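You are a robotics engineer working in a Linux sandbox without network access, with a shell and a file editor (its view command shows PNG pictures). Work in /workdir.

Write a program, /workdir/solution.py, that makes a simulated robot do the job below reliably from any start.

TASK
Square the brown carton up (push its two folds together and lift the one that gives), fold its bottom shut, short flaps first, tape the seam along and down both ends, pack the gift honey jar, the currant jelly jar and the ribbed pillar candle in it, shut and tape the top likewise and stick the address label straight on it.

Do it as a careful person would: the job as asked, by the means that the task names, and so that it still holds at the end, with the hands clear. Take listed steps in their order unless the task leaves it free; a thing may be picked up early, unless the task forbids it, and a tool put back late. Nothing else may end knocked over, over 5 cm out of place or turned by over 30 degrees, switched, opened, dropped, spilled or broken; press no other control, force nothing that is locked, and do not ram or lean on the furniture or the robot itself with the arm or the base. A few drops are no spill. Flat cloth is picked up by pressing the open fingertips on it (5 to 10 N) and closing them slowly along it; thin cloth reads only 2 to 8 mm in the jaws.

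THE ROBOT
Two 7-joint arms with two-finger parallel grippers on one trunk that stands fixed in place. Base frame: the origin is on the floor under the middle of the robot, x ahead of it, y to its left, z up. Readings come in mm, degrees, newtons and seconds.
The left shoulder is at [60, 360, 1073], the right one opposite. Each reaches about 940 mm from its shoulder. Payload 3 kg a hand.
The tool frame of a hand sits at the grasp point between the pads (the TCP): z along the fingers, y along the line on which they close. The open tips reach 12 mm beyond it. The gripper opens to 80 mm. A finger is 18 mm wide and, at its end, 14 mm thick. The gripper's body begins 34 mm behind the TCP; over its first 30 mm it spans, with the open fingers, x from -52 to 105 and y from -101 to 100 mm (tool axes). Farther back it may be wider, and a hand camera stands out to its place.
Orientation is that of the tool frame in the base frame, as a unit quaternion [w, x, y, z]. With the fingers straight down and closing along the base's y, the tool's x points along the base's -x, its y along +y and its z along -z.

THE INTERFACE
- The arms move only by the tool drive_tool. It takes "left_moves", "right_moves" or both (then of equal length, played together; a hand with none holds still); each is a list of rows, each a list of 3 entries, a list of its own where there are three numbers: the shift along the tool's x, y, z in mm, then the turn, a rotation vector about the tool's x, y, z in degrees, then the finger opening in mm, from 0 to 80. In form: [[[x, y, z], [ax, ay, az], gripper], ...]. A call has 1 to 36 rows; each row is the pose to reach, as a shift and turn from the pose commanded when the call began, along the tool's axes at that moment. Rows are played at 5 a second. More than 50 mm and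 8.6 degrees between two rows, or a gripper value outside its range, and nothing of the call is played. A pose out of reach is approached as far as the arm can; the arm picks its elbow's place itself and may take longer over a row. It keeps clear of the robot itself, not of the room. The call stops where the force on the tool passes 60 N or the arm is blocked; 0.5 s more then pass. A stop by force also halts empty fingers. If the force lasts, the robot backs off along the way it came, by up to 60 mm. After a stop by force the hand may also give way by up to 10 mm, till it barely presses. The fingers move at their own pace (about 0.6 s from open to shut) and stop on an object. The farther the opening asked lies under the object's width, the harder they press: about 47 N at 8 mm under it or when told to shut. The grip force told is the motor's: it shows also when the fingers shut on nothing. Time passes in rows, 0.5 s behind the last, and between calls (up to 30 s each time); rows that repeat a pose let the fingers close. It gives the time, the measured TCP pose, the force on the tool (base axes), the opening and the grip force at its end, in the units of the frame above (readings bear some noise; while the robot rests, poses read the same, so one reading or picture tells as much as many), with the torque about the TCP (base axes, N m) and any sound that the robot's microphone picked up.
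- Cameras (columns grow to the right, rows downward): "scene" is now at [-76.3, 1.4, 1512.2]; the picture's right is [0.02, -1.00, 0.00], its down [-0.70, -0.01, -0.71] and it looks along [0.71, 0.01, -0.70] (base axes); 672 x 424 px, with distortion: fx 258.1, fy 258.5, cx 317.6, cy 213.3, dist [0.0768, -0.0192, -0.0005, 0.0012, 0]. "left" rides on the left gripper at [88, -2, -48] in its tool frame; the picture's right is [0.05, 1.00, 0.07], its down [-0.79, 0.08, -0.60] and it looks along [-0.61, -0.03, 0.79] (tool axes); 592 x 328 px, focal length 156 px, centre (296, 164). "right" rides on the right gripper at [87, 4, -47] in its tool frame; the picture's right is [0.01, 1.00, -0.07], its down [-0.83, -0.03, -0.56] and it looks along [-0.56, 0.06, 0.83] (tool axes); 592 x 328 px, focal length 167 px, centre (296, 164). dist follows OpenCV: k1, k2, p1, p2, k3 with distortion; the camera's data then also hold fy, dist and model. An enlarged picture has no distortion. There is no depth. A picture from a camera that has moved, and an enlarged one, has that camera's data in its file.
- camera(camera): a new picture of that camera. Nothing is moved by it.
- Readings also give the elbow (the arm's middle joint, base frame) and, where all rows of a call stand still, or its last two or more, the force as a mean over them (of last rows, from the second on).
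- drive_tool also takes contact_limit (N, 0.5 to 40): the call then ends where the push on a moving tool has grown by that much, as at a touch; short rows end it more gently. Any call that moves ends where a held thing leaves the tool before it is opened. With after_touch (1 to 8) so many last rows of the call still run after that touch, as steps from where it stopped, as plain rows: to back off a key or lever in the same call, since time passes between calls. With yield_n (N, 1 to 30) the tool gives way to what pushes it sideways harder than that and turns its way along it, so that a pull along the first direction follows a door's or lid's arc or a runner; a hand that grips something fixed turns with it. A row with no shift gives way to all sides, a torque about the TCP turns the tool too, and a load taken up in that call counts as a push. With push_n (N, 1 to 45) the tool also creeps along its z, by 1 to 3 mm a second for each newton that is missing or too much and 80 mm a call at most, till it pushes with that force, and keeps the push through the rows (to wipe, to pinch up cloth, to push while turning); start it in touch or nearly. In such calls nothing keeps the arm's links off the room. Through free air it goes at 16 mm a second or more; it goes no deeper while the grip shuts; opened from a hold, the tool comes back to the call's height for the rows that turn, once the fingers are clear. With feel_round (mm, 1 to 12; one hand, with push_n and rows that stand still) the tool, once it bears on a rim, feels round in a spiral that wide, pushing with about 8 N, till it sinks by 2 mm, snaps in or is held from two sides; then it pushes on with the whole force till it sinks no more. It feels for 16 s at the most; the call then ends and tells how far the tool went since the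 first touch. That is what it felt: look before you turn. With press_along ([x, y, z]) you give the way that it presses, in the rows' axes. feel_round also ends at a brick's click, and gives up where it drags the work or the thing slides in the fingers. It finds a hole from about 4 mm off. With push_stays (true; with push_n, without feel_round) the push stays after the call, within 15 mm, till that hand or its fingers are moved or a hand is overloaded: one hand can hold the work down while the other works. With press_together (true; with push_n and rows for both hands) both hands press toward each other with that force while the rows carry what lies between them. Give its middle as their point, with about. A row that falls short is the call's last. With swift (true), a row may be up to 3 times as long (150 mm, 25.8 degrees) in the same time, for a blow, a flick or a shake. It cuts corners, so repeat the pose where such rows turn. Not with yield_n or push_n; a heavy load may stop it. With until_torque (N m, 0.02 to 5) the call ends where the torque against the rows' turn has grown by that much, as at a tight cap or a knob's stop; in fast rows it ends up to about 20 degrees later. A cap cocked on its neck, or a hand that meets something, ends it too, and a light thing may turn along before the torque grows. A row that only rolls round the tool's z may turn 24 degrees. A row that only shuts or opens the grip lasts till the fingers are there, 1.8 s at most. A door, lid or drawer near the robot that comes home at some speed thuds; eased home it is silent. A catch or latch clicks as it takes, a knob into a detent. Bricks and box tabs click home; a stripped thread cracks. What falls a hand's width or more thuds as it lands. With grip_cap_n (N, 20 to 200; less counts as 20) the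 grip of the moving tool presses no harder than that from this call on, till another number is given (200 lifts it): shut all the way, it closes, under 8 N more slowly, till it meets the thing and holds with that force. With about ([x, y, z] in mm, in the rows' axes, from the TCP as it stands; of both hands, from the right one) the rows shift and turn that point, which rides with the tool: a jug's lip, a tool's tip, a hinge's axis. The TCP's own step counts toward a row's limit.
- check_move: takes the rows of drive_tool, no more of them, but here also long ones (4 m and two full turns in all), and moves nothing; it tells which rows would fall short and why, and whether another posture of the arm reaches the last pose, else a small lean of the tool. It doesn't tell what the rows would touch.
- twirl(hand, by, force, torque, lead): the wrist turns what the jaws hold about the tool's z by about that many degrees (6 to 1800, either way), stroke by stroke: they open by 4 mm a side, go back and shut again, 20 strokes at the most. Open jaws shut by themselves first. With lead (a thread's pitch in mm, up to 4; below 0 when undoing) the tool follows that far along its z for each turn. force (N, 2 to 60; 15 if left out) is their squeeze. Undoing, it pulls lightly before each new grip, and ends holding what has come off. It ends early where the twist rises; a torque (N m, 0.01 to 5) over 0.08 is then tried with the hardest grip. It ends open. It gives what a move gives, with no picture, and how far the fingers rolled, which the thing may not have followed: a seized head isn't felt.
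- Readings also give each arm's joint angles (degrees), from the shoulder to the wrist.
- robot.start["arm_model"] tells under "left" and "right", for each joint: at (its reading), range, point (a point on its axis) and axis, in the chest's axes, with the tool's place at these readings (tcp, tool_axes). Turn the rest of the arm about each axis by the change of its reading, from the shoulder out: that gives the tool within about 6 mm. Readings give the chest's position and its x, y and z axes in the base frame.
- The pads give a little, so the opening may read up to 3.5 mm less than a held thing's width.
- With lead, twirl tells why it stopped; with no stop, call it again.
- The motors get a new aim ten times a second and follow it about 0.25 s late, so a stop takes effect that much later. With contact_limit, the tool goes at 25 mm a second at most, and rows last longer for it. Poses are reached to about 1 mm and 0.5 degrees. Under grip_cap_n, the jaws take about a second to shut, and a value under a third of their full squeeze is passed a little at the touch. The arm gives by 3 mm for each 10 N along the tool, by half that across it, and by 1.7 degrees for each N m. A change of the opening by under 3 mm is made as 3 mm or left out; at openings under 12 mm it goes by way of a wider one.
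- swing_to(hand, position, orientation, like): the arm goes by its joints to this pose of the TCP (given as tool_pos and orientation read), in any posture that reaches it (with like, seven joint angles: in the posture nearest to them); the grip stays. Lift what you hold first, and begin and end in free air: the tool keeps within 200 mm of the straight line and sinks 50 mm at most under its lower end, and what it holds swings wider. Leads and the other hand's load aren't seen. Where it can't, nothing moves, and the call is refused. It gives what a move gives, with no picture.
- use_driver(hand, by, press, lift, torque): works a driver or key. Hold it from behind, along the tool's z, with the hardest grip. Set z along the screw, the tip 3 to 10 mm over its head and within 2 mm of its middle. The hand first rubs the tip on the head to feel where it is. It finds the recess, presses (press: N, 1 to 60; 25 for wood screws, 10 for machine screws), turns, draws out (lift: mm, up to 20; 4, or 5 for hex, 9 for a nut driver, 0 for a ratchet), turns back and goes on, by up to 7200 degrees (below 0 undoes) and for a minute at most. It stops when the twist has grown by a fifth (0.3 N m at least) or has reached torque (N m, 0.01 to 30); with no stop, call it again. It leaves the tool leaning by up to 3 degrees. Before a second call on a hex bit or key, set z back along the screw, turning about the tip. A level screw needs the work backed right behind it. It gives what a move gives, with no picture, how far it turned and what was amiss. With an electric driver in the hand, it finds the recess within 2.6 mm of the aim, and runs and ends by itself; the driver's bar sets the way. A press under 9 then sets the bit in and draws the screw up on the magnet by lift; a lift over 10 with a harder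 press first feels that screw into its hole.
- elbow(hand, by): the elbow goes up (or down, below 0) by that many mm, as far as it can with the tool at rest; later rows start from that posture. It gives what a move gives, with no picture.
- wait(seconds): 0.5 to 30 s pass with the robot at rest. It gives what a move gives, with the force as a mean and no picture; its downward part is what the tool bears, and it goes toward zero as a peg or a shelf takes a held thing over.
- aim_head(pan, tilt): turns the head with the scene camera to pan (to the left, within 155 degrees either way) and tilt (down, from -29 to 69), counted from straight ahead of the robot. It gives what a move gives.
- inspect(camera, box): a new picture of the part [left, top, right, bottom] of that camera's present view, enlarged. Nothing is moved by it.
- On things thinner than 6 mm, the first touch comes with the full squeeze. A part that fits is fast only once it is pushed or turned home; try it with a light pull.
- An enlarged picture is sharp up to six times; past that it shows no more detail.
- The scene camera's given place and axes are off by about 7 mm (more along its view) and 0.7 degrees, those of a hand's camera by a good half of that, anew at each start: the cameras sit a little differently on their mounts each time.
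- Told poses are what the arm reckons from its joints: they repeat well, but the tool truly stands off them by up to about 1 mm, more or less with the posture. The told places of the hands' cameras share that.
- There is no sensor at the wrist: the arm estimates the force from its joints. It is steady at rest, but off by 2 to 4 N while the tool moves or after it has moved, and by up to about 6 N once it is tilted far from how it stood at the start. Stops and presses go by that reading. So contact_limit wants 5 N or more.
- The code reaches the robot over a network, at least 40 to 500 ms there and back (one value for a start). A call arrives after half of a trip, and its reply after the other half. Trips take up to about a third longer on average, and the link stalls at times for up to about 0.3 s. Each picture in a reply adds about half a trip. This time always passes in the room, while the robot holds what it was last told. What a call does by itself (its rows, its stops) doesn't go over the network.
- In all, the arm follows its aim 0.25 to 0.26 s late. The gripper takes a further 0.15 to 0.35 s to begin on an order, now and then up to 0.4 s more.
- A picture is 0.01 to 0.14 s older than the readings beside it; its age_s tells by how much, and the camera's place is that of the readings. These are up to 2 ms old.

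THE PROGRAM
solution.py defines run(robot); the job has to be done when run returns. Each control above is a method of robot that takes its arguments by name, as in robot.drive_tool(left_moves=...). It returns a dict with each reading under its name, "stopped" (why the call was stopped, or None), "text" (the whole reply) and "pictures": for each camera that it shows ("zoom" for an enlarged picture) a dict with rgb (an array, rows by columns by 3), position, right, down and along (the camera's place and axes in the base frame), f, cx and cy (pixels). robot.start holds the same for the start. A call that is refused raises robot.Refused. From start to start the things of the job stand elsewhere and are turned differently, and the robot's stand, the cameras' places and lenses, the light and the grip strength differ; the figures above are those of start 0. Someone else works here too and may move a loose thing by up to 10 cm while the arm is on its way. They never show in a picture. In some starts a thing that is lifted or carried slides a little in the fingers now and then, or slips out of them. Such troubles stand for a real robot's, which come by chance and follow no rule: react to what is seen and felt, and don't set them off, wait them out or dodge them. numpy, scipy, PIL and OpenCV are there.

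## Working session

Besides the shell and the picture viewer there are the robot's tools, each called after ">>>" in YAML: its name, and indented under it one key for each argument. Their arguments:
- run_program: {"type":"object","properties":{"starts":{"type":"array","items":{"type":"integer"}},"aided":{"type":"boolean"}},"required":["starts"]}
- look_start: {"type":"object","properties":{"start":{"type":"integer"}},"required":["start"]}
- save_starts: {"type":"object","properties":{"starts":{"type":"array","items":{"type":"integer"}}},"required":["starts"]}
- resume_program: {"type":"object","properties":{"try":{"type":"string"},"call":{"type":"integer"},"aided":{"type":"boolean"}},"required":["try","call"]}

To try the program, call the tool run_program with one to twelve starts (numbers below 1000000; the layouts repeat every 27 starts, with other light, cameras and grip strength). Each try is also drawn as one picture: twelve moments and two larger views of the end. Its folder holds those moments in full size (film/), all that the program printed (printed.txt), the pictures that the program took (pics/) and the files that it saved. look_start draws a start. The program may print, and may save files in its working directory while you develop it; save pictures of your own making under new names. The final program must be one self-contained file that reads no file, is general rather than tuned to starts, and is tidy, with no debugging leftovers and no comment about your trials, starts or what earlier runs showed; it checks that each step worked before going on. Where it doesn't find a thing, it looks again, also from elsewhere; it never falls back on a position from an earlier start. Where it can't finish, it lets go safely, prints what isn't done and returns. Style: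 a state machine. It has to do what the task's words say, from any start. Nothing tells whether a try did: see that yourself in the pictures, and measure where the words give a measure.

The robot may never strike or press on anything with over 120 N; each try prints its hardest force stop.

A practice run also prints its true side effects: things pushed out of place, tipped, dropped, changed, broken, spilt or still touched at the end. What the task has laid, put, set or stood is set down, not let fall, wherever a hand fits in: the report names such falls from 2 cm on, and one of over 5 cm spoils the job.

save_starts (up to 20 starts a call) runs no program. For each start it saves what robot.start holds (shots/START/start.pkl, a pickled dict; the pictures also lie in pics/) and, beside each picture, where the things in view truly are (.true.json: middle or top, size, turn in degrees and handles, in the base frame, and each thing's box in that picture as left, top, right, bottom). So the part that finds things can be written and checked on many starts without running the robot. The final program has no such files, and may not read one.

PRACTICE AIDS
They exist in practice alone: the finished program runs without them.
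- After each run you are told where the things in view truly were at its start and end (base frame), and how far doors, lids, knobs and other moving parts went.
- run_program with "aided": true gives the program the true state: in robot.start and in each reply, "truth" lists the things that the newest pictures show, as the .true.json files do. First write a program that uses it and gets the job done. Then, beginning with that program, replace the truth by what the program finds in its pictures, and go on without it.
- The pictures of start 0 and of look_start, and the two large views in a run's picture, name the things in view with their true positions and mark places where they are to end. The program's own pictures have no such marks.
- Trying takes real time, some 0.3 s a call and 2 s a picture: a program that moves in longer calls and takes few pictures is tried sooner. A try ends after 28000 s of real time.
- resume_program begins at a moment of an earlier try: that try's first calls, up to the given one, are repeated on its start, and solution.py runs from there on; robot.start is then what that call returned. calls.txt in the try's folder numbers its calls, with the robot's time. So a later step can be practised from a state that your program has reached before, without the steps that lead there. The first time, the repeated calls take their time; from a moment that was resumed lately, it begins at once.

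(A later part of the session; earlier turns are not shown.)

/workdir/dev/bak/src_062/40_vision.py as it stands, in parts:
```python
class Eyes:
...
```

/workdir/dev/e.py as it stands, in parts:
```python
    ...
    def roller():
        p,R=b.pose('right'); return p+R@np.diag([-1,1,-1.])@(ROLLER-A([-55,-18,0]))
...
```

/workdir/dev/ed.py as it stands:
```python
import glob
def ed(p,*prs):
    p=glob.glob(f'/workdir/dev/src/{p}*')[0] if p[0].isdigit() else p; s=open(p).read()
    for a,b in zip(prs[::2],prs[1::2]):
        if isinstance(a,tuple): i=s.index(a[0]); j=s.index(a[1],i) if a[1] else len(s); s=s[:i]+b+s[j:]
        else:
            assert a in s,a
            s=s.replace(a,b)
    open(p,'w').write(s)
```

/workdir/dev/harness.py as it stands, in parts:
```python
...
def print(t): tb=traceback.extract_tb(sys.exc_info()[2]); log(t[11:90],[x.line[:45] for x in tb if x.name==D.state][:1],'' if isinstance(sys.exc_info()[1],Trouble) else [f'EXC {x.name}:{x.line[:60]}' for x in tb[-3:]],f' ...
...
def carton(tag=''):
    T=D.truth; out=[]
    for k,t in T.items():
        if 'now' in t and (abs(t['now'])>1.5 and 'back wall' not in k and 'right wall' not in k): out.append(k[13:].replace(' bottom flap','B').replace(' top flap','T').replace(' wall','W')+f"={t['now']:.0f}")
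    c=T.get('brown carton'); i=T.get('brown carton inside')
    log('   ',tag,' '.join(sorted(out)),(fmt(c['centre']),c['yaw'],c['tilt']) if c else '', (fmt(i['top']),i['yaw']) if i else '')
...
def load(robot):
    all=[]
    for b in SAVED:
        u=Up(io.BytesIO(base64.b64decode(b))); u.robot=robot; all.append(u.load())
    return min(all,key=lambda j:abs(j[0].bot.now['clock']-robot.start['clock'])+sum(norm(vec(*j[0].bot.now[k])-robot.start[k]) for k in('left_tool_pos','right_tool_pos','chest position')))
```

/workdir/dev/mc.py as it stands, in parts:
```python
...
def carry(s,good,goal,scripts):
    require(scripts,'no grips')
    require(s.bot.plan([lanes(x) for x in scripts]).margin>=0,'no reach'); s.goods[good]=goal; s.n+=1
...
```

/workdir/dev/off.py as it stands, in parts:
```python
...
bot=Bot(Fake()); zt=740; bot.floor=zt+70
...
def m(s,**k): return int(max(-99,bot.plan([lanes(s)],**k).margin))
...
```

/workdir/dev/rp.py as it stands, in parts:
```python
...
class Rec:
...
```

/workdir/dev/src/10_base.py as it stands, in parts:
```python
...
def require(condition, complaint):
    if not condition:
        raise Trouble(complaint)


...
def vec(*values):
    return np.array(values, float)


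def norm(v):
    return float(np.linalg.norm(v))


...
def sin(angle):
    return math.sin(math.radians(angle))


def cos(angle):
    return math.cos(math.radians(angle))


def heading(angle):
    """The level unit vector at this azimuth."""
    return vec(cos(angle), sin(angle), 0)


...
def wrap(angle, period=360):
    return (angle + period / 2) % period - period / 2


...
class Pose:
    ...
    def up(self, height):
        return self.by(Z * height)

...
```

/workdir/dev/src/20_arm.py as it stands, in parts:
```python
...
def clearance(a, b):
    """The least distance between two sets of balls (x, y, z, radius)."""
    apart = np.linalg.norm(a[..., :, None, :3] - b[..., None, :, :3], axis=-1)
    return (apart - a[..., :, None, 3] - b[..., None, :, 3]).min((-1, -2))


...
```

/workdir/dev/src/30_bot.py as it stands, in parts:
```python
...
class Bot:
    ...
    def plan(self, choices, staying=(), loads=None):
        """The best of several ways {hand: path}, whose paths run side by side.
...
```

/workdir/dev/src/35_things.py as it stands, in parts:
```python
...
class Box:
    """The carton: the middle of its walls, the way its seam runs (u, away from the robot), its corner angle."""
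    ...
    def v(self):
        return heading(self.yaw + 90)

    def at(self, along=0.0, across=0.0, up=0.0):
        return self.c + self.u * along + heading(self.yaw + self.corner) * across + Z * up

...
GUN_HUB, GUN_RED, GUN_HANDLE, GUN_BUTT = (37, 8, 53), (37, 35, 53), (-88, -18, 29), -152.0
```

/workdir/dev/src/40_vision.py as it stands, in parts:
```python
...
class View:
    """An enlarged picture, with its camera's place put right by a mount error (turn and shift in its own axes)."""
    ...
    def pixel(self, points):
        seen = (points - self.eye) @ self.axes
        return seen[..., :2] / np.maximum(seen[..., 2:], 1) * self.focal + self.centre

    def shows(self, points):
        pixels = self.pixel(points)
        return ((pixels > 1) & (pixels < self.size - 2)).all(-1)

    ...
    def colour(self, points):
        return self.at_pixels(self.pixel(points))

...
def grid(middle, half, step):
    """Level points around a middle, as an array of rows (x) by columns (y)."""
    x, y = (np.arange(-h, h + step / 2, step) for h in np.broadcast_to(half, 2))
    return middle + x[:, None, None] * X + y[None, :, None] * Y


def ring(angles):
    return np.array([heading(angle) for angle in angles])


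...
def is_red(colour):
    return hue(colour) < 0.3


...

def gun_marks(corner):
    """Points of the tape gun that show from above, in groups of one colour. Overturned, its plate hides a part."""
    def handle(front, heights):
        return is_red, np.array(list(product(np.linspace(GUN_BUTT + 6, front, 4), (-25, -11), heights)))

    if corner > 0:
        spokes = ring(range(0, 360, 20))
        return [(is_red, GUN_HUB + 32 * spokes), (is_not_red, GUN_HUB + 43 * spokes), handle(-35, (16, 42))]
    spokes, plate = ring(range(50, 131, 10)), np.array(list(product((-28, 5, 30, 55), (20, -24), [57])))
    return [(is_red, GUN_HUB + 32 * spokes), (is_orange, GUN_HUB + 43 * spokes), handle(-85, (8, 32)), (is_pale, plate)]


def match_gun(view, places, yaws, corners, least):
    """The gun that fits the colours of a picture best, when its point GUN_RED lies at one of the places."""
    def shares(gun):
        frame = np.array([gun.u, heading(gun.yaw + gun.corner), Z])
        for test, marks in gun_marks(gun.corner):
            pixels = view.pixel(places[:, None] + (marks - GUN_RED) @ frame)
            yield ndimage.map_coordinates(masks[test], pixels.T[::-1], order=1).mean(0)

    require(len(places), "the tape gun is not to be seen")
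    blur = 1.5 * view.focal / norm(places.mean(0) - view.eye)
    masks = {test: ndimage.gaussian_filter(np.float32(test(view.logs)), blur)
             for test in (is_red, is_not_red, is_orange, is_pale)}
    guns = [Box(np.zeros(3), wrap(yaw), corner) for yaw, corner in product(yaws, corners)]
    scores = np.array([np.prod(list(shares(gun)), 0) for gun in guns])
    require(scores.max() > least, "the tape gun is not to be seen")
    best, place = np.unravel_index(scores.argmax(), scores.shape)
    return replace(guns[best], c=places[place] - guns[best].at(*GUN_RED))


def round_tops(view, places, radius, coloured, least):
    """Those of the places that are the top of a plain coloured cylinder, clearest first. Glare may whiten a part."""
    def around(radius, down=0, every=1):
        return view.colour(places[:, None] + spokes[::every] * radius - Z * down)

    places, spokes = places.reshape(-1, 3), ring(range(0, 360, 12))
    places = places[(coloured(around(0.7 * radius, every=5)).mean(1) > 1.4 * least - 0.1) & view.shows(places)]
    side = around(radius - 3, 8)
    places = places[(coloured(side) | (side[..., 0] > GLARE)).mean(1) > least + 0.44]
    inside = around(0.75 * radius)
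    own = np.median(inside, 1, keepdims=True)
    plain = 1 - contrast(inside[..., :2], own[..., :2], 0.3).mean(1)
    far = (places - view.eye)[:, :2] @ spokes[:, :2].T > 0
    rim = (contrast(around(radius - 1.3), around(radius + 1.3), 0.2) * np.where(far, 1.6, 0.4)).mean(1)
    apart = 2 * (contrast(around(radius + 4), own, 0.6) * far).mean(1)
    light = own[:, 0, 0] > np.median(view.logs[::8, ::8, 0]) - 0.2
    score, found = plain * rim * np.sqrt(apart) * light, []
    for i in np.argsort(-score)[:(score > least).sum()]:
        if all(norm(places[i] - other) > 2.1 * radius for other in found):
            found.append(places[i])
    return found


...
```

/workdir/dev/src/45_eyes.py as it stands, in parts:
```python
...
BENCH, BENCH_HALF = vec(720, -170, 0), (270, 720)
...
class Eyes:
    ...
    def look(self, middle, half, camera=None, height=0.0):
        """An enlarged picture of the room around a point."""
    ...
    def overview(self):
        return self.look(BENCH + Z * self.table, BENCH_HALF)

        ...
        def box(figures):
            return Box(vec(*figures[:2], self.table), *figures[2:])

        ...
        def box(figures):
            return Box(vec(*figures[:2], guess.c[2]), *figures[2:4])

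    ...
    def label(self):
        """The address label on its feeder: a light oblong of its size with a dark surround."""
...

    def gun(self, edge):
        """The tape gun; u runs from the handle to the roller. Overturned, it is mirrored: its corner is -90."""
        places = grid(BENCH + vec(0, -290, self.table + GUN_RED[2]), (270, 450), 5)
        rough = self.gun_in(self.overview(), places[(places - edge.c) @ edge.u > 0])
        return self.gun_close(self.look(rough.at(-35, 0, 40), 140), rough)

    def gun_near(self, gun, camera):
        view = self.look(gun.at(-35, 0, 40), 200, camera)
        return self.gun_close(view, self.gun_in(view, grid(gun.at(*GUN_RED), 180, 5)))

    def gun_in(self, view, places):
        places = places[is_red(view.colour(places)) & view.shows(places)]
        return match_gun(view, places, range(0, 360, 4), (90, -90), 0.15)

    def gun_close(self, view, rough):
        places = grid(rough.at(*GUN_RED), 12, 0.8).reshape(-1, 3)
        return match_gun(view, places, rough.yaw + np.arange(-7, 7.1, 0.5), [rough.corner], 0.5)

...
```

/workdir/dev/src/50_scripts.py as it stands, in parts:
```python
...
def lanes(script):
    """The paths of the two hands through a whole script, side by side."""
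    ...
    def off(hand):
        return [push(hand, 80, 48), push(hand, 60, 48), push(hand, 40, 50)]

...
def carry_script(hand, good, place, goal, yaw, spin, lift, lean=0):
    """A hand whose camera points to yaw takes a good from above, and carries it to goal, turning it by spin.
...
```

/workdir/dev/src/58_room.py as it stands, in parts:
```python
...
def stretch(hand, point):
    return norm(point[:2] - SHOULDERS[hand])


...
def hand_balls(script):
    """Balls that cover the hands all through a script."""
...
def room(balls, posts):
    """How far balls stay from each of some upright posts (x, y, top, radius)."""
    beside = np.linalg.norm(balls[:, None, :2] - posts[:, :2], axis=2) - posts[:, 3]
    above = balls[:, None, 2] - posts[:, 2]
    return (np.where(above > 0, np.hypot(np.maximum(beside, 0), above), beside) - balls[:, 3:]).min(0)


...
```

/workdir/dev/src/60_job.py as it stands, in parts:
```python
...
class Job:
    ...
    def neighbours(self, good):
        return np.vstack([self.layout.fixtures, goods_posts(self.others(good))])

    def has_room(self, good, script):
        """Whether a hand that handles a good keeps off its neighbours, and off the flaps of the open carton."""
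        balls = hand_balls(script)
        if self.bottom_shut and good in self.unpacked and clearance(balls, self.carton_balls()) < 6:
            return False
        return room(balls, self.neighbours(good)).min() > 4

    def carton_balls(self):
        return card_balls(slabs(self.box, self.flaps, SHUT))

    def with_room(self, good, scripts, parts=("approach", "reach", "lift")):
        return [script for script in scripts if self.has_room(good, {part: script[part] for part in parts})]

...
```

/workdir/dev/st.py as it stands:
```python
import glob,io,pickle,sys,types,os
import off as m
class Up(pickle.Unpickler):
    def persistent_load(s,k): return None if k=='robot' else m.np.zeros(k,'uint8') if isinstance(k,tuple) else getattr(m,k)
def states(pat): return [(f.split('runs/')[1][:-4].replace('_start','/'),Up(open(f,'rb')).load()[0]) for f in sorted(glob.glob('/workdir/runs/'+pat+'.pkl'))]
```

```bash
cd /workdir/dev; cat > t.py <<'EOF'
import st; from off import *
n,j=st.states('124_start217/st_*_pack')[-1]; print(n,j.goods.values(),j.label.c,j.label.yaw,j.box.c,j.flaps)
g=CANDLE; p=j.goods[g]
for lean in (0,-12,12,-22,22,-40,40):
    row=[]
    for yaw in range(0,360,30):
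        s=carry_script('left',g,p,vec(620,120,p[2]),yaw,0,190,lean); b=hand_balls({k:s[k] for k in('approach','reach','lift')})
        row.append(f"{clearance(b,j.carton_balls()):.0f}/{room(b,j.neighbours(g)).min():.0f}/{max(-99,j.bot.plan([lanes(s)]).margin):.0f}".rjust(11))
    print(f'{lean:3d}',*row)
EOF
python t.py
```

```text
124/217/st_0380_pack dict_values([array([ 706., -188.,  750.]), array([872., 179., 743.]), array([762.,  39., 743.])]) [831.  13. 818.] -35.537681579589844 [ 667. -160.  793.] [-20.   1. -51. -74.]
  0   -13/-9/22    4/-14/22   38/-22/22   12/-14/22  -18/-13/22     4/-9/22   -13/-9/22  -12/-14/22   16/-22/22  -13/-14/19  -18/-13/18     4/-9/22
-12     2/-7/22  -21/-14/22    6/-22/22  -13/-14/22   -3/-17/11  -14/-15/-6   -6/-15/-1  -11/-13/22    9/-23/22   -8/-13/22    5/-13/18   -24/-6/21
 12   -6/-15/-1   16/-13/22   53/-23/22   34/-13/22    5/-13/22   -24/-6/22     2/-7/22  -21/-14/22   -1/-22/21   -13/-14/9    -3/-17/6  -14/-15/-6
-22    -6/-5/22  -10/-14/22  -21/-22/22   -14/-14/7  -6/-22/-41 -18/-26/-61  -2/-15/-99  -2/-15/-18   10/-23/22    8/-13/22   15/-13/17   -11/-4/22
 22  -2/-15/-99  25/-15/-18   64/-23/22   45/-13/22   15/-13/22   -12/-4/22    -6/-5/22  -10/-14/22  -21/-22/10   -15/-14/1  -6/-22/-99 -18/-26/-61
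-40   -11/-2/22  -37/-15/22  -16/-22/22 -31/-18/-58 -14/-29/-99 -19/-24/-99   6/-22/-99  31/-17/-92   34/-23/17   43/-13/22   31/-14/22    -8/-0/14
 40   6/-38/-99  44/-17/-92   83/-26/17   65/-41/22   31/-14/22    -8/-0/16   -11/-2/11  -37/-15/-7  -16/-22/-8 -31/-18/-99 -14/-29/-99  -6/-28/-99
```

```bash
cd /workdir/dev; cat > e1.py <<'EOF'
from ed import ed
ed('60', ('    def has_room(', '    def carton_balls('),
'''    def has_room(self, good, script, slack=0):
        """Whether a hand that handles a good keeps off its neighbours, and off the flaps of the open carton."""
        balls = hand_balls({part: poses for part, poses in script.items() if part != "over"}) - vec(0, 0, 0, slack)
        if self.bottom_shut and good in self.unpacked and clearance(balls, self.carton_balls()) < 6:
            return False
        return room(balls, self.neighbours(good)).min() > 4

'''.replace('hand_balls({part: poses for part, poses in script.items() if part != "over"})','hand_balls(script)'),
('    def with_room(', '    def carry('), '''    def with_room(self, good, scripts, parts, slack=0):
        return [script for script in scripts if self.has_room(good, {part: script[part] for part in parts}, slack)]

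''',
'for leans, goal in product(([0], [-22, 22], [-40, 40]), goals', 'for (leans, slack), goal in product(GRIP_LEANS, goals',
'scripts = self.with_room(good, scripts, ("approach", "reach", "lift", "lower"))', 'scripts = self.with_room(good, scripts, (*TAKING, "lower"), slack)',
'< 770 for spin in spins])', '< 770 for spin in spins], TAKING)',
'# Where to go on after', '''# The parts of a script in which a good is taken; and the hand's leans to try, each with the margin that it may give up.
TAKING = "approach", "reach", "lift"
GRIP_LEANS = ([0], 0), ([-22, 22], 0), ([-40, 40], 0), ([-12, 12, -25, 25], 7), ([-12, 12, -25, 25], 13)

# Where to go on after''')
EOF
python e1.py; python lint.py 20;  OMP_NUM_THREADS=1 python mc.py 1 6 > /tmp/mc1.txt & OMP_NUM_THREADS=1 python mc.py 2 6 > /tmp/mc2.txt; wait; cat /tmp/mc1.txt /tmp/mc2.txt | sed 's/array//g' | cut -c1-220; ls ../runs/124_start217/st_*pack* ../runs/124_start218/st_*find_gun* ../runs/124_start198/st_*find_gun*; python b.py -r 124/217 $(ls ../runs/124_start217/st_*pack* | sed -n 2p | sed 's/.*st_0*//; s/_.*//') -s fold_short
```

```text
[]
16 honey jar [876.  52.] -> [964.  47.] no hand gets at the honey jar 3 [('hon', ([964.,  47.]), 956)]
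1 126
1 jelly jar [870. 179.] -> [961. 220.] no hand gets at the jelly jar 2 [('jel', ([961., 220.]), 912)]
3 jelly jar [581.  64.] -> [604. -10.] no hand gets at the jelly jar 3 [('jel', ([604., -10.]), 658)]
14 jelly jar [883.  61.] -> [957.  82.] no hand gets at the jelly jar 4 [('jel', ([957.,  82.]), 939)]
14 jelly jar [883.  61.] -> [937. 141.] no hand gets at the jelly jar 4 [('jel', ([937., 141.]), 903)]
4 126
../runs/124_start198/st_0168_find_gun.pkl
../runs/124_start198/st_0198_find_gun.pkl
../runs/124_start198/st_0207_find_gun.pkl
../runs/124_start198/st_0216_find_gun.pkl
../runs/124_start217/st_0345_pack.pkl
../runs/124_start217/st_0366_pack.pkl
../runs/124_start217/st_0373_pack.pkl
../runs/124_start217/st_0380_pack.pkl
../runs/124_start218/st_0221_find_gun.pkl
../runs/124_start218/st_0241_find_gun.pkl
../runs/124_start218/st_0248_find_gun.pkl
../runs/124_start218/st_0255_find_gun.pkl
resume 124_start217 call 366
ok
```

>>> resume_program:
  try: "124_start217"
  call: 366
  aided: true

```text
start 217: the program ran to its end; ended at 971 s after 80 calls; force stops 0; side effects: none; picture: runs/125_start217/film.png
truly, at the start (base frame, mm): brown carton middle [719.0, -215.0, 745.0], turned -92.0 degrees; gift honey jar middle [610.0, 0.0, 779.0], turned -150.0 degrees; brown carton inside top [677.0, -214.0, 827.0], turned -92.0 degrees; currant jelly jar middle [874.0, 180.0, 779.0], turned -144.0 degrees; ribbed pillar candle middle [697.0, 44.0, 774.0], turned -92.0 degrees; address label middle [831.0, 14.0, 819.0], turned -125.0 degrees; brown carton back bottom flap middle [626.0, -372.0, 755.0], turned to 0.0 degrees (shut 90.0, open 0.0); brown carton front bottom flap middle [630.0, -212.0, 745.0], turned to 0.0 degrees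 (shut 90.0, open 0.0); brown carton left bottom flap middle [635.0, -182.0, 752.0], turned to 0.0 degrees (shut 90.0, open 0.0); parcel string ball middle [766.0, 198.0, 774.0], turned -38.0 degrees; brown carton back wall middle [715.0, -375.0, 755.0], turned to 178.0 degrees (shut 90.0, open 0.0); brown carton left wall middle [720.0, -185.0, 752.0], turned to 2.0 degrees (shut 90.0, open 0.0); brown carton back top flap middle [804.0, -377.0, 755.0], turned to 0.0 degrees (shut 90.0, open 0.0)
truly, at the end (base frame, mm): brown carton middle [708.0, -90.0, 794.0], turned -30.0 degrees; gift honey jar middle [706.0, -196.0, 786.0], turned -153.0 degrees; brown carton inside top [666.0, -160.0, 751.0], turned -30.0 degrees; currant jelly jar middle [627.0, -144.0, 786.0], turned -56.0 degrees; ribbed pillar candle middle [696.0, -113.0, 777.0], turned 77.0 degrees; address label middle [831.0, 14.0, 819.0], turned -125.0 degrees
truly, parts that move: brown carton back bottom flap turns from 90 (shut) to 0 (open) degrees: 0 at the start, -3.5 to 90.3 on the way, 90 at the end; brown carton front bottom flap turns from 90 (shut) to 0 (open) degrees: 0 at the start, -134.8 to 90.3 on the way, 90 at the end; brown carton left bottom flap turns from 90 (shut) to 0 (open) degrees: 0 at the start, -1.4 to 115.8 on the way, 89.7 at the end; brown carton back wall turns from 90 (shut) to 0 (open) degrees: 178 at the start, 45 to 178 on the way, 90.8 at the end; brown carton left wall turns from 90 (shut) to 0 (open) degrees: 2 at the start, 2 to 135 on the way, 89.2 at the end; brown carton back top flap turns from 90 (shut) to 0 (open) degrees: 0 at the start, -135.5 to 1.4 on the way, -72 at the end; brown carton left top flap turns from 90 (shut) to 0 (open) degrees: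 0 at the start, -43.2 to 21.4 on the way, -19.3 at the end; brown carton front top flap turns from 90 (shut) to 0 (open) degrees: 0 at the start, -101.2 to 1.1 on the way, -56.3 at the end
```

```bash
cd /workdir/dev; cat tg5.py | head -40; sed -n 5,97p src/40_vision.py
```

```text
import sys,off
from tgh import *
S=[]; _rq=off.require
def rq(c,m):
    L=sys._getframe(1).f_locals
    if 'scores' in L: S.append(round(float(L['scores'].max()),2)); return
    _rq(c,m)
off.require=rq
e=Eyes.__new__(Eyes); rows=[]
for f,J in handpics():
    v=hview(f,J); yaw=azimuth(J['along']); grasp=v.eye+heading(yaw)*87-Z*47-Z*150; c=grasp-Z*28+heading(yaw)*42+heading(yaw+90)*18; g=Box(c,yaw)
    e.table=c[2]; e.look=lambda *a,**k:v; S.clear(); r=e.gun_near(g,'right')
    rows.append((S[1],S[0],f[14:27],round(norm(r.c-g.c)),round(wrap(r.yaw-yaw)),r.corner))
rows.sort(); print(*rows[:9],sep='\n'); print(max(r[3] for r in rows))
class View:
    """An enlarged picture, with its camera's place put right by a mount error (turn and shift in its own axes)."""

    def __init__(self, picture, mount):
        told = np.column_stack([picture["right"], picture["down"], picture["along"]])
        self.picture, self.size = picture, vec(*picture["rgb"].shape[1::-1])
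        self.axes = told @ Rotation.from_rotvec(mount[:3], degrees=True).as_matrix()
        self.eye = vec(*picture["position"]) + told @ mount[3:]
        self.focal, self.centre = picture["f"], vec(picture["cx"] - 0.5, picture["cy"] - 0.5)

    @cached_property
    def logs(self):
        """Logarithms of the colours: their differences do not depend on the light."""
        return np.log(cv2.GaussianBlur(np.float32(self.picture["rgb"]), (0, 0), 0.7) + 10)

    @cached_property
    def edges(self):
        """For each of twelve directions of a line, how near each pixel lies to an edge that runs that way."""
        def slope(angle):
            return np.linalg.norm(right * cos(angle) + down * sin(angle), axis=2, keepdims=True)

        down, right = np.gradient(cv2.GaussianBlur(self.logs, (0, 0), 0.8), axis=(0, 1))
        edges = [contrast(np.maximum(slope(angle + 90) - 3 * slope(angle), 0), 0, 0.03) for angle in range(0, 180, 15)]
        return ndimage.gaussian_filter(ndimage.maximum_filter(ndimage.uniform_filter(edges, (1, 3, 3)), (1, 5, 5)),
                                       (0, 1.5, 1.5))

    def pixel(self, points):
        seen = (points - self.eye) @ self.axes
        return seen[..., :2] / np.maximum(seen[..., 2:], 1) * self.focal + self.centre

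    def shows(self, points):
        pixels = self.pixel(points)
        return ((pixels > 1) & (pixels < self.size - 2)).all(-1)

    def at_pixels(self, pixels):
        where, planes = [pixels[..., 1], pixels[..., 0]], np.moveaxis(self.logs, -1, 0)
        return np.stack([ndimage.map_coordinates(plane, where, order=1, mode="nearest") for plane in planes], -1)

    def colour(self, points):
        return self.at_pixels(self.pixel(points))

    def onto(self, points, height):
        """Moves points along their lines of sight to this height."""
        sight = points - self.eye
        return self.eye + sight * (height - self.eye[2]) / sight[..., 2:]


def grid(middle, half, step):
    """Level points around a middle, as an array of rows (x) by columns (y)."""
    x, y = (np.arange(-h, h + step / 2, step) for h in np.broadcast_to(half, 2))
    return middle + x[:, None, None] * X + y[None, :, None] * Y


def ring(angles):
    return np.array([heading(angle) for angle in angles])


def contrast(a, b, faint=0.08):
    """How clearly two colours differ, from 0 to 1."""
    step = np.linalg.norm(a - b, axis=-1) ** 2
    return step / (step + faint ** 2)


def hue(colour):
    """From 0 for red to 1 for yellow; not a number where the colour is pale."""
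    r, g, b = np.moveaxis(np.exp(colour), -1, 0)
    return (g - b) / np.where(r > 1.9 * np.minimum(g, b), np.maximum(r - b, 1), np.nan)


def is_red(colour):
    return hue(colour) < 0.3


def is_not_red(colour):
    return ~is_red(colour)


def is_yellow(colour):
    return hue(colour) > 0.5


def is_orange(colour):
    return hue(colour) > 0.3


def is_pale(colour):
    return np.isnan(hue(colour))


GLARE = math.log(240)
COLOURED = {HONEY: is_yellow, JELLY: is_red, CANDLE: is_yellow}
```

```bash
cd /workdir/dev; cat > e1.py <<'EOF'
from ed import ed
ed('40', ('def gun_marks(', 'def round_tops('), '''def gun_marks(corner):
    """Points of the lying tape gun that show from above, in groups of one colour, the first of them red.

    Overturned, its plate hides a part of it.
    """
    def handle(front, heights):
        return is_red, np.array(list(product(np.linspace(GUN_BUTT + 6, front, 4), (-25, -11), heights)))

    if corner > 0:
        spokes = ring(range(0, 360, 20))
        return [(is_red, np.vstack([GUN_RED, GUN_HUB + 32 * spokes])), (is_not_red, GUN_HUB + 43 * spokes),
                handle(-35, (16, 42))]
    spokes, plate = ring(range(50, 131, 10)), np.array(list(product((-28, 5, 30, 55), (20, -24), [57])))
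    return [(is_red, np.vstack([GUN_RED, GUN_HUB + 32 * spokes])), (is_orange, GUN_HUB + 43 * spokes),
            handle(-85, (8, 32)), (is_pale, plate)]


def edgewise_marks(_):
    """The same for a gun that stands on its butt and its roll, from under the roll's middle."""
    handle = [(along, across, 0.38 * along + 91) for along in (-170, -180, -155, -140) for across in (0, -10, 10)]
    tread = [(53 * cos(angle), across, 55 + 53 * sin(angle)) for angle in (70, 90, 110) for across in (-22, 0, 22)]
    return [(is_red, np.array(handle)), (is_orange, np.array(tread))]


def match_gun(view, places, yaws, corners, least, marks_of=gun_marks):
    """The gun that fits the colours of a picture best, when its first mark lies at one of the places."""
    def spots(gun, marks):
        return (marks - marks_of(gun.corner)[0][1][0]) @ np.array([gun.u, heading(gun.yaw + gun.corner), Z])

    def shares(gun):
        for test, marks in marks_of(gun.corner):
            pixels = view.pixel(places[:, None] + spots(gun, marks))
            yield ndimage.map_coordinates(masks[test], pixels.T[::-1], order=1).mean(0)

    require(len(places), "the tape gun is not to be seen")
    blur = 1.5 * view.focal / norm(places.mean(0) - view.eye)
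    masks = {test: ndimage.gaussian_filter(np.float32(test(view.logs)), blur)
             for test in (is_red, is_not_red, is_orange, is_pale)}
    guns = [Box(np.zeros(3), wrap(yaw), corner) for yaw, corner in product(yaws, corners)]
    scores = np.array([np.prod(list(shares(gun)), 0) for gun in guns])
    require(scores.max() > least, "the tape gun is not to be seen")
    best, place = np.unravel_index(scores.argmax(), scores.shape)
    return replace(guns[best], c=places[place] + spots(guns[best], np.zeros(3)))


''')
EOF
cp src/40_vision.py /tmp/40_old.py; python e1.py; cat tg4.py | head -30; cat pv.py | head -20
```

```text
import rp,pickle,sys,off
from sv import *
old=pickle.load(open('gun_old.pkl','rb')); S=[]
_rq=off.require
def rq(c,m):
    L=sys._getframe(1).f_locals
    if 'scores' in L:
        sc=L['scores']; pl=L['places']; b=sc.max(0); far=np.linalg.norm(pl-pl[b.argmax()],axis=1)>150; k=np.argmax(b*far)
        S.append((round(float(sc.max()),2),round(float((b*far)[k]),2),pl[k][:2].round(),L['guns'][sc[:,k].argmax()].corner))
    _rq(c,m)
off.require=rq
rows=[]
for i,(f,o) in enumerate(old.items()):
    if o and o[2]>0 and i%int(sys.argv[1]): continue
    r=rp.Rec(f); S.clear(); g=r(Box(vec(560,-600,0),0)); rows.append((S[0][1]/S[0][0],r.tag[:12],*S[0],S[-1][0]))
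rows.sort(key=lambda x:-x[0])
for x in rows[:8]: print(*x[1:])
print('true min',sorted(x[2] for x in rows)[:9],'false max',sorted(x[3] for x in rows)[-4:],'fine',sorted(x[-1] for x in rows)[:9])
#!/usr/bin/env python3
"""pv.py [-c cols] [-w w] globs-of-see-pickles -> /tmp/m.png (last view of each)"""
import sys,glob,pickle,cv2,os,subprocess
a=sys.argv[1:]; o=[]
while a[0][0]=='-': o+=a[:2]; a=a[2:]
fs=[]
for g in a:
    for f in sorted(glob.glob('/workdir/runs/'+g+'*.pkl')):
        d=pickle.load(open(f,'rb')); v=(d['views'] or [x[1] for x in d['args'] if isinstance(x,tuple) and x[0]=='V'])[-1]
        n='/tmp/'+f.split('/')[-2].replace('_start','s')+'_'+os.path.basename(f)[4:13]+'.png'; cv2.imwrite(n,cv2.imdecode(v['rgb'],1)[...,::-1]); fs.append(n)
subprocess.run(['python','/workdir/dev/mont.py',*o,*fs],stdout=subprocess.DEVNULL)
```

```bash
cd /workdir/dev; cp /tmp/40_old.py src/40_vision.py; cat > e1.py <<'EOF'
from ed import ed
ed('40', '''def match_gun(view, places, yaws, corners, least):
    """The gun that fits the colours of a picture best, when its point GUN_RED lies at one of the places."""
''','''def edgewise_marks(_):
    """The same for a gun that stands on edge, on its butt and its roll; they count from under the roll."""
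    handle = [(along, across, 0.38 * along + 91) for along in (-180, -170, -155, -140) for across in (-10, 0, 10)]
    tread = [(53 * cos(angle), across, 55 + 53 * sin(angle)) for angle in (70, 90, 110) for across in (-22, 0, 22)]
    return [(is_red, np.array(handle)), (is_orange, np.array(tread))]


def match_gun(view, places, yaws, corners, least, marks_of=gun_marks, red=GUN_RED):
    """The gun that fits the colours of a picture best, when a red point of it lies at one of the places."""
''','in gun_marks(gun.corner):','in marks_of(gun.corner):','(marks - GUN_RED)','(marks - red)','guns[best].at(*GUN_RED))','guns[best].at(*red))')
ed('35','-152.0\n','-152.0\nEDGEWISE_RED = (-170, 0, 26)\n')
ed('45',('    def gun(self, edge):','    def gun_near('),'''    def gun(self, edge):
        """The tape gun; u runs from the handle to the roller. Overturned, it is mirrored: its corner is -90."""
        rough = self.gun_in(self.overview(), self.gun_places(edge, GUN_RED[2]))
        return self.gun_close(self.look(rough.at(-35, 0, 40), 140), rough)

    def gun_on_edge(self, edge):
        view, places = self.overview(), self.gun_places(edge, EDGEWISE_RED[2])
        places = places[is_red(view.colour(places)) & view.shows(places)]
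        return match_gun(view, places, range(0, 360, 2), [90], 0.5, edgewise_marks, EDGEWISE_RED)

    def gun_places(self, edge, height):
        places = grid(BENCH + vec(50, -290, self.table + height), (320, 450), 5)
        return places[(places - edge.c) @ edge.u > 0]

''')
EOF
python e1.py; python lint.py 20; cat rp.py; cat > t.py <<'EOF'
import rp,glob,off,sys
from off import *
S=[]; _rq=off.require
def rq(c,m):
    L=sys._getframe(1).f_locals
    if 'scores' in L: S.append(round(float(L['scores'].max()),2)); return
    _rq(c,m)
off.require=rq; ims=[]
for f in sorted(glob.glob('../runs/124_start218/see_*_gun_.pkl'))[:4]+sorted(glob.glob('../runs/124_start198/see_*_gun_.pkl'))[-2:]+sorted(glob.glob('../runs/124_start218/see_*_gun_.pkl'))[-2:]:
    d=pickle.load(open(f,'rb')); P=d['views'][0]; v=View(dict(P,rgb=cv2.imdecode(P['rgb'],1)),np.zeros(6)); v.axes,v.eye=P['axes'],P['eye']
    e=Eyes.__new__(Eyes); e.table=d['table']; e.overview=lambda:v; S.clear()
    g=e.gun_on_edge(Box(*d['args'][0][1:])); print(f[8:],g.c,g.yaw,S,'butt',g.at(-185),stretch('right',g.c))
    im=np.ascontiguousarray(v.picture['rgb'][...,::-1]); im=cv2.resize(im,None,fx=3,fy=3)
    for t,M in edgewise_marks(0):
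        for p in M: cv2.circle(im,tuple((v.pixel(g.at(*p))*3+1).astype(int)),2,(255,255,0),-1)
    c=(v.pixel(g.at(-50,0,50))*3).astype(int); im=np.pad(im,((150,150),(150,150),(0,0)))[c[1]:c[1]+300,c[0]:c[0]+300]; ims.append(im)
cv2.imwrite('/tmp/m.png',np.hstack(ims[-4:]))
EOF
python t.py
```

```text
[('unused attr', 'gun_on_edge')]
"""replay of recorded finder calls"""
from sv import *
def mkview(P):
    v=View(dict(P,rgb=cv2.imdecode(P['rgb'],1)),np.zeros(6)); v.axes=P['axes']; v.eye=P['eye']; return v
def unplain(x):
    if isinstance(x,tuple) and len(x) and isinstance(x[0],str): return mkview(x[1]) if x[0]=='V' else Box(*x[1:]) if x[0]=='B' else next(g for g in GOODS if g.name==x[1])
    return x
class Rec:
    def __init__(s,f):
        s.f=f; d=pickle.load(open(f,'rb')); s.name=d['name']; s.args=[unplain(x) for x in d['args']]; s.views=[mkview(v) for v in d['views']]; s.T=d['truth']; s.balls=d['balls']
        s.e=e=Eyes.__new__(Eyes); e.table=d['table']; e.arm_balls=lambda:s.balls; s.view=next((x for x in s.args if isinstance(x,View)),None) or s.views[0]; s.tag=f.split('runs/')[1].replace('_start','/').replace('see_','')[:-4]
    def __call__(s,*a):
        it=iter(s.views+s.views[-1:]*50); s.e.look=lambda *a,**k:next(it)
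        try: return getattr(s.e,s.name)(*(a or s.args))
        except Trouble: return None
def recs(pat): return [Rec(f) for f in sorted(glob.glob('/workdir/runs/'+pat+'*.pkl'))]
124_start218/see_0031_gun_.pkl [ 789.7 -626.9  748.7] 20.0 [1.0] butt [ 615.9 -690.1  748.7] 777.009783767761
124_start218/see_0059_gun_.pkl [ 784.7 -626.9  748.7] 20.0 [1.0] butt [ 610.9 -690.1  748.7] 772.3158205135297
124_start218/see_0088_gun_.pkl [ 789.7 -626.9  748.7] 20.0 [1.0] butt [ 615.9 -690.1  748.7] 777.009783767761
124_start218/see_0107_gun_.pkl [ 786.7 -632.5  748.7] 18.0 [1.0] butt [ 610.7 -689.6  748.7] 776.0809100228321
124_start198/see_0218_gun_.pkl [ 902.6 -474.5  729.9] -170.0 [1.0] butt [1084.8 -442.4  729.9] 850.3296125328002
124_start198/see_0221_gun_.pkl [ 975.5 -302.2  729.9] 116.0 [1.0] butt [1056.6 -468.5  729.9] 917.2994191077051
124_start218/see_0256_gun_.pkl [ 690.3 -366.9  748.7] 160.0 [1.0] butt [ 864.1 -430.1  748.7] 630.2895500398271
124_start218/see_0258_gun_.pkl [ 680.3 -361.9  748.7] 160.0 [1.0] butt [ 854.1 -425.1  748.7] 620.2550330660232
```

View /tmp/m.png

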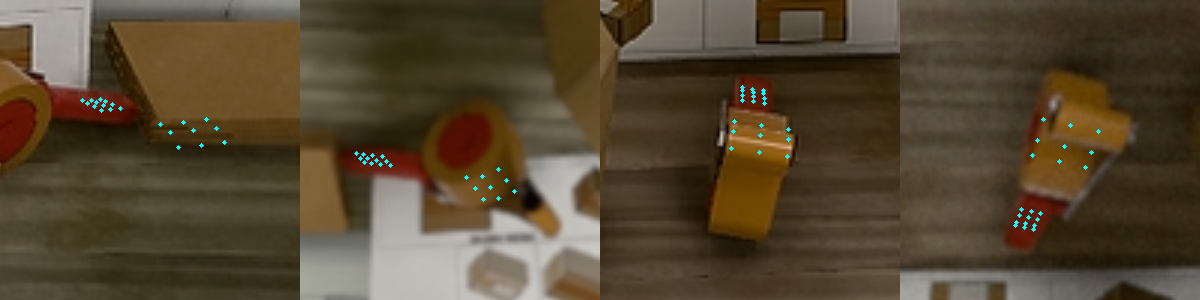

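```bash
cd /workdir/dev; cat > e1.py <<'EOF'
from ed import ed
ed('40', ('    handle = [(along, across, 0.38','def match_gun('),'''    def level(alongs, acrosses, height):
        return np.array([(along, across, height(along)) for along, across in product(alongs, acrosses)])

    return [(is_red, level((-182, -170, -155, -140), (-10, 0, 10), lambda along: 91 + 0.38 * along)),
            (is_orange, level((-30, -10, 10, 30), (-22, 0, 22), lambda along: 55 + math.sqrt(53 ** 2 - along ** 2))),
            (is_orange, level((70, 76), (-15, 0, 15), lambda _: 155)),
            (is_pale, np.vstack([level((-200, -210), (-10, 10), lambda _: 18),
                                 level((-185, -165), (-40, 40), lambda _: 18)]))]


''')
EOF
python e1.py; python t.py
```

```text
124_start218/see_0031_gun_.pkl [ 782.6 -631.3  748.7] 22.0 [0.9] butt [ 611.1 -700.6  748.7] 771.877145323145
124_start218/see_0059_gun_.pkl [ 772.2 -610.   748.7] 30.0 [0.89] butt [ 612.  -702.5  748.7] 754.8267881222755
124_start218/see_0088_gun_.pkl [ 782.6 -631.3  748.7] 22.0 [0.89] butt [ 611.1 -700.6  748.7] 771.877145323145
124_start218/see_0107_gun_.pkl [ 782.6 -631.3  748.7] 22.0 [0.91] butt [ 611.1 -700.6  748.7] 771.877145323145
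124_start198/see_0218_gun_.pkl [ 934.9 -479.2  729.9] -122.0 [0.68] butt [1032.9 -322.3  729.9] 882.9921180779339
124_start198/see_0221_gun_.pkl [ 902.6 -385.5  729.9] 170.0 [0.41] butt [1084.8 -417.6  729.9] 842.9678503319307
124_start218/see_0256_gun_.pkl [734.7 -95.9 748.7] 156.0 [0.21] butt [ 903.7 -171.1  748.7] 724.561323346191
124_start218/see_0258_gun_.pkl [ 796.9 -275.3  748.7] 110.0 [0.62] butt [ 860.1 -449.1  748.7] 741.7140914321577
```

View /tmp/m.png

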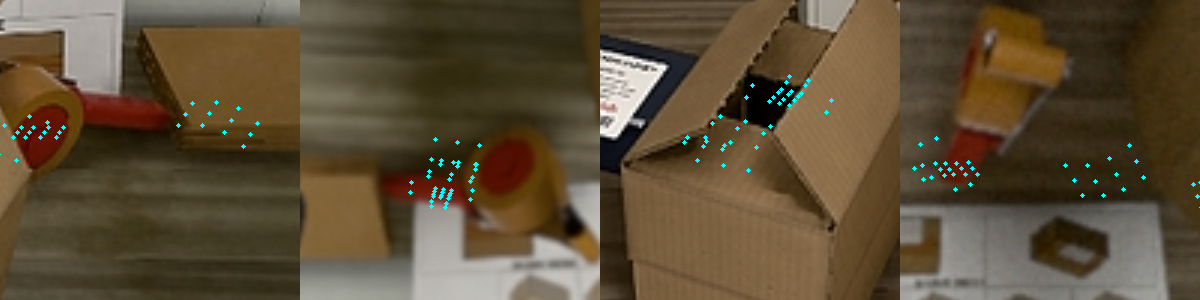

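```bash
cd /workdir/dev; cat > t1.py <<'EOF'
import rp,glob
from off import *
ims=[]
for f,c in (('198/see_0218',(980,-350,780)),('198/see_0221',(980,-350,780)),('218/see_0256',(740,-381,799)),('218/see_0258',(740,-381,799))):
    v=rp.Rec('../runs/124_start'+f+'_gun_.pkl').views[0]; L=v.logs; sat=L[...,0]-L[...,2]
    a=v.picture['rgb'][...,::-1]; b=cv2.applyColorMap(np.uint8(np.clip(sat/2.4*255,0,255)),cv2.COLORMAP_TURBO); col=[]
    for im in (a,b):
        im=cv2.resize(im,None,fx=3,fy=3)
        if '218/' in f:
            g=Box(vec(740,-381,749),158)
            for p in [(37.4+55*cos(t),s,55+55*sin(t)) for t in range(0,360,30) for s in(-25,25)]+[(110,s,150) for s in(-25,25)]+[(-150,s,z) for s in(-13,13) for z in(0,22)]: cv2.circle(im,tuple((v.pixel(g.at(*p))*3+1).astype(int)),2,(255,255,255),-1)
        k=(v.pixel(vec(*c))*3).astype(int); col.append(np.pad(im,((150,150),(150,150),(0,0)))[k[1]:k[1]+300,k[0]:k[0]+300])
    ims.append(np.vstack(col))
cv2.imwrite('/tmp/m.png',np.hstack(ims))
EOF
python t1.py; sed -n '/^def edge_marks/,/^def hidden/p;/^def support/,/^def search_slabs/p' src/40_vision.py; sed -n '/def dropped_good/,/def bare_places/p' src/45_eyes.py
```

```text
def edge_marks(parts):
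    """Points on the edges of slabs, and the directions of those edges."""
    return np.einsum("mek,skx->esmx", EDGE_MARKS, parts).reshape(2, -1, 3)


def hidden(points, eye, parts, balls):
def support(view, marks, parts, balls, shifts):
    """How well edge marks lie on edges of the picture, after each of some shifts; those behind parts do not count."""
    points, along = marks[:, ~hidden(marks[0], view.eye, parts, balls)]
    x, y = (view.pixel(points + 0.01 * along) - view.pixel(points)).T
    ways = np.rint(np.degrees(np.arctan2(y, x)) / 15).astype(int) % 12
    pixels = np.clip(view.pixel(points + shifts[:, None]), 0, view.size - 1).astype(int)
    return view.edges[ways, pixels[..., 1], pixels[..., 0]].sum(1) / max(len(marks[0]) / 5, len(points))


def good_outline(good, middle, axis, eye):
    """Edge marks of a good whose top is toward axis, as an eye sees it: its sides, one end and half of the other."""
    sight = eye - middle
    front = unit(sight - axis * (sight @ axis))
    side, half = np.cross(axis, front), good.top / 2
    marks = [(middle + axis * along * half + side * way * (good.body if along < 0.4 else good.radius), axis)
             for along in np.linspace(-0.85, 0.85, 11) for way in (-1, 1)]
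    for end, radius in (-half, good.body - 1), (half, good.radius):
        marks += [(middle + axis * end + (side * cos(angle) + front * sin(angle)) * radius,
                   front * cos(angle) - side * sin(angle))
                  for angle in range(10, 360 if end * sight @ axis > 0 else 180, 20)]
    return np.array(marks).transpose(1, 0, 2)


def search_slabs(view, shape, guess, balls):
    def dropped_good(self, good, place, others):
        """A good that may stand or lie near a place: its middle, and the way to its top (the yellower end)."""
        def tried(axis):
            middle = place + Z * (good.top / 2 if axis[2] else good.body)
            shifts = view.onto(spots, middle[2]) - middle
            marks = good_outline(good, middle, axis, view.eye - shifts.mean(0))
            score = support(view, marks, NO_SLABS, NO_BALLS, shifts)
            return score.max(), middle + shifts[score.argmax()], axis

        view, spots = self.look(place, 190), grid(place + Z * 32, 180, 1.5).reshape(-1, 3)
        balls = np.array([[*other + Z * 35, 38] for other in others]).reshape(-1, 4)
        spots = spots[~hidden(spots, view.eye, NO_SLABS, balls)]
        spots = spots[COLOURED[good](view.colour(spots[:, None] + ring(range(0, 360, 30)) * 20)).mean(1) > 0.15]
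        require(len(spots), f"the {good.name} is not to be seen")
        score, middle, axis = max(map(tried, [Z, *ring(range(0, 360, 5))]), key=lambda found: found[0])
        require(score > 0.63, f"the {good.name} is not to be seen, standing or lying")
        girdle = middle + ring(range(-60, 61, 10)) @ axes(axis, x=view.eye - middle).T * good.radius
        ends = view.colour(girdle + np.outer((-0.4, 0.4), axis * good.top)[:, None])
        bottom, top = np.median(np.where(COLOURED[good](ends), hue(ends), -1), 1)
        return middle, -axis if bottom > top and not axis[2] else axis

    def bare_places(self, view, edge, start, goods):
```

View /tmp/m.png

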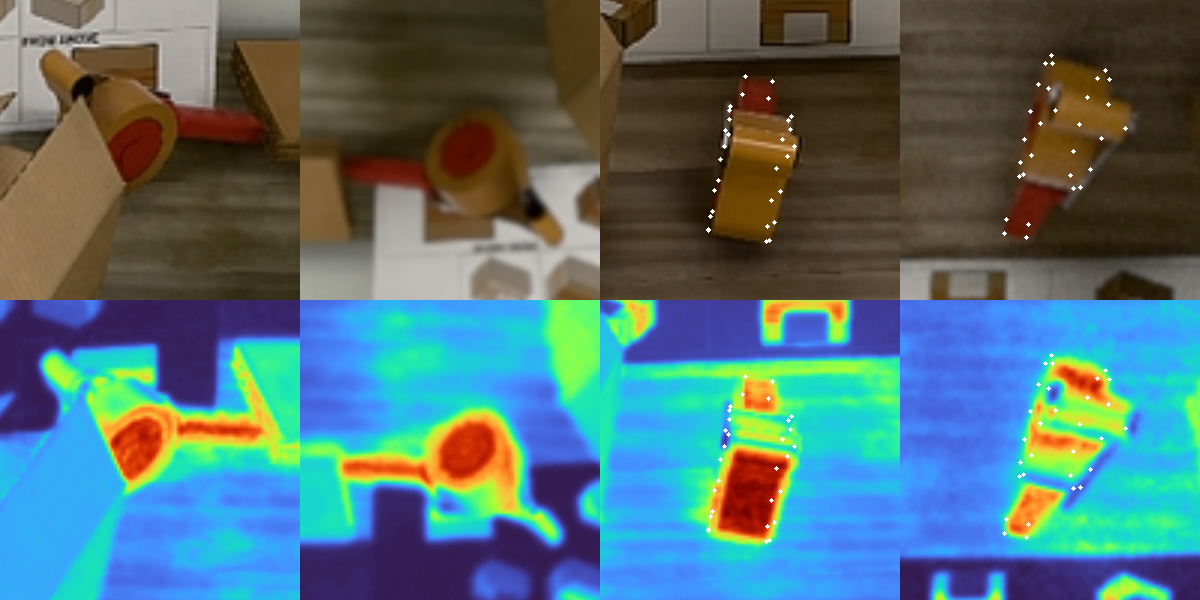

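```bash
cd /workdir/dev; cat > e1.py <<'EOF'
from ed import ed
ed('40', ('    def level(alongs','def match_gun('),'''    handle = [(along, across, 0.38 * along + up)
              for along, across, up in product((-182, -170, -155, -140), (-10, 10), (76, 89))]
    rims = [(51 * cos(angle), 55 + 51 * sin(angle)) for angle in range(0, 360, 30)] + [(63, 120), (73, 150)]
    body = [(along, across, up) for along, up in rims for across in (-22, 22)]
    return [(is_red, np.array(handle)), (vividness, np.array(body))]


''','''GLARE = ''','''def vividness(colour):
    return np.clip((colour[..., 0] - colour[..., 2] - 0.6) / 0.9, 0, 1)


GLARE = ''','''             for test in (is_red, is_not_red, is_orange, is_pale)}''','''             for test in {test for corner in corners for test, _ in marks_of(corner)}}''')
EOF
python e1.py; python t.py
```

```text
124_start218/see_0031_gun_.pkl [ 765.9 -599.9  748.7] 34.0 [0.78] butt [ 612.6 -703.4  748.7] 745.5977776137113
124_start218/see_0059_gun_.pkl [ 765.9 -604.9  748.7] 34.0 [0.78] butt [ 612.6 -708.4  748.7] 747.2217997667126
124_start218/see_0088_gun_.pkl [ 765.9 -604.9  748.7] 34.0 [0.78] butt [ 612.6 -708.4  748.7] 747.2217997667126
124_start218/see_0107_gun_.pkl [ 765.9 -604.9  748.7] 34.0 [0.77] butt [ 612.6 -708.4  748.7] 747.2217997667126
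124_start198/see_0218_gun_.pkl [ 953.7 -346.2  729.9] 138.0 [0.58] butt [1091.1 -470.   729.9] 893.7711865506957
124_start198/see_0221_gun_.pkl [ 961.2 -343.7  729.9] 132.0 [0.69] butt [1085.  -481.1  729.9] 901.3958127663471
124_start218/see_0256_gun_.pkl [ 705.3 -371.9  748.7] 160.0 [0.7] butt [ 879.1 -435.1  748.7] 645.3611781628532
124_start218/see_0258_gun_.pkl [ 692.4 -361.3  748.7] 158.0 [0.59] butt [ 863.9 -430.6  748.7] 632.3801158708814
```

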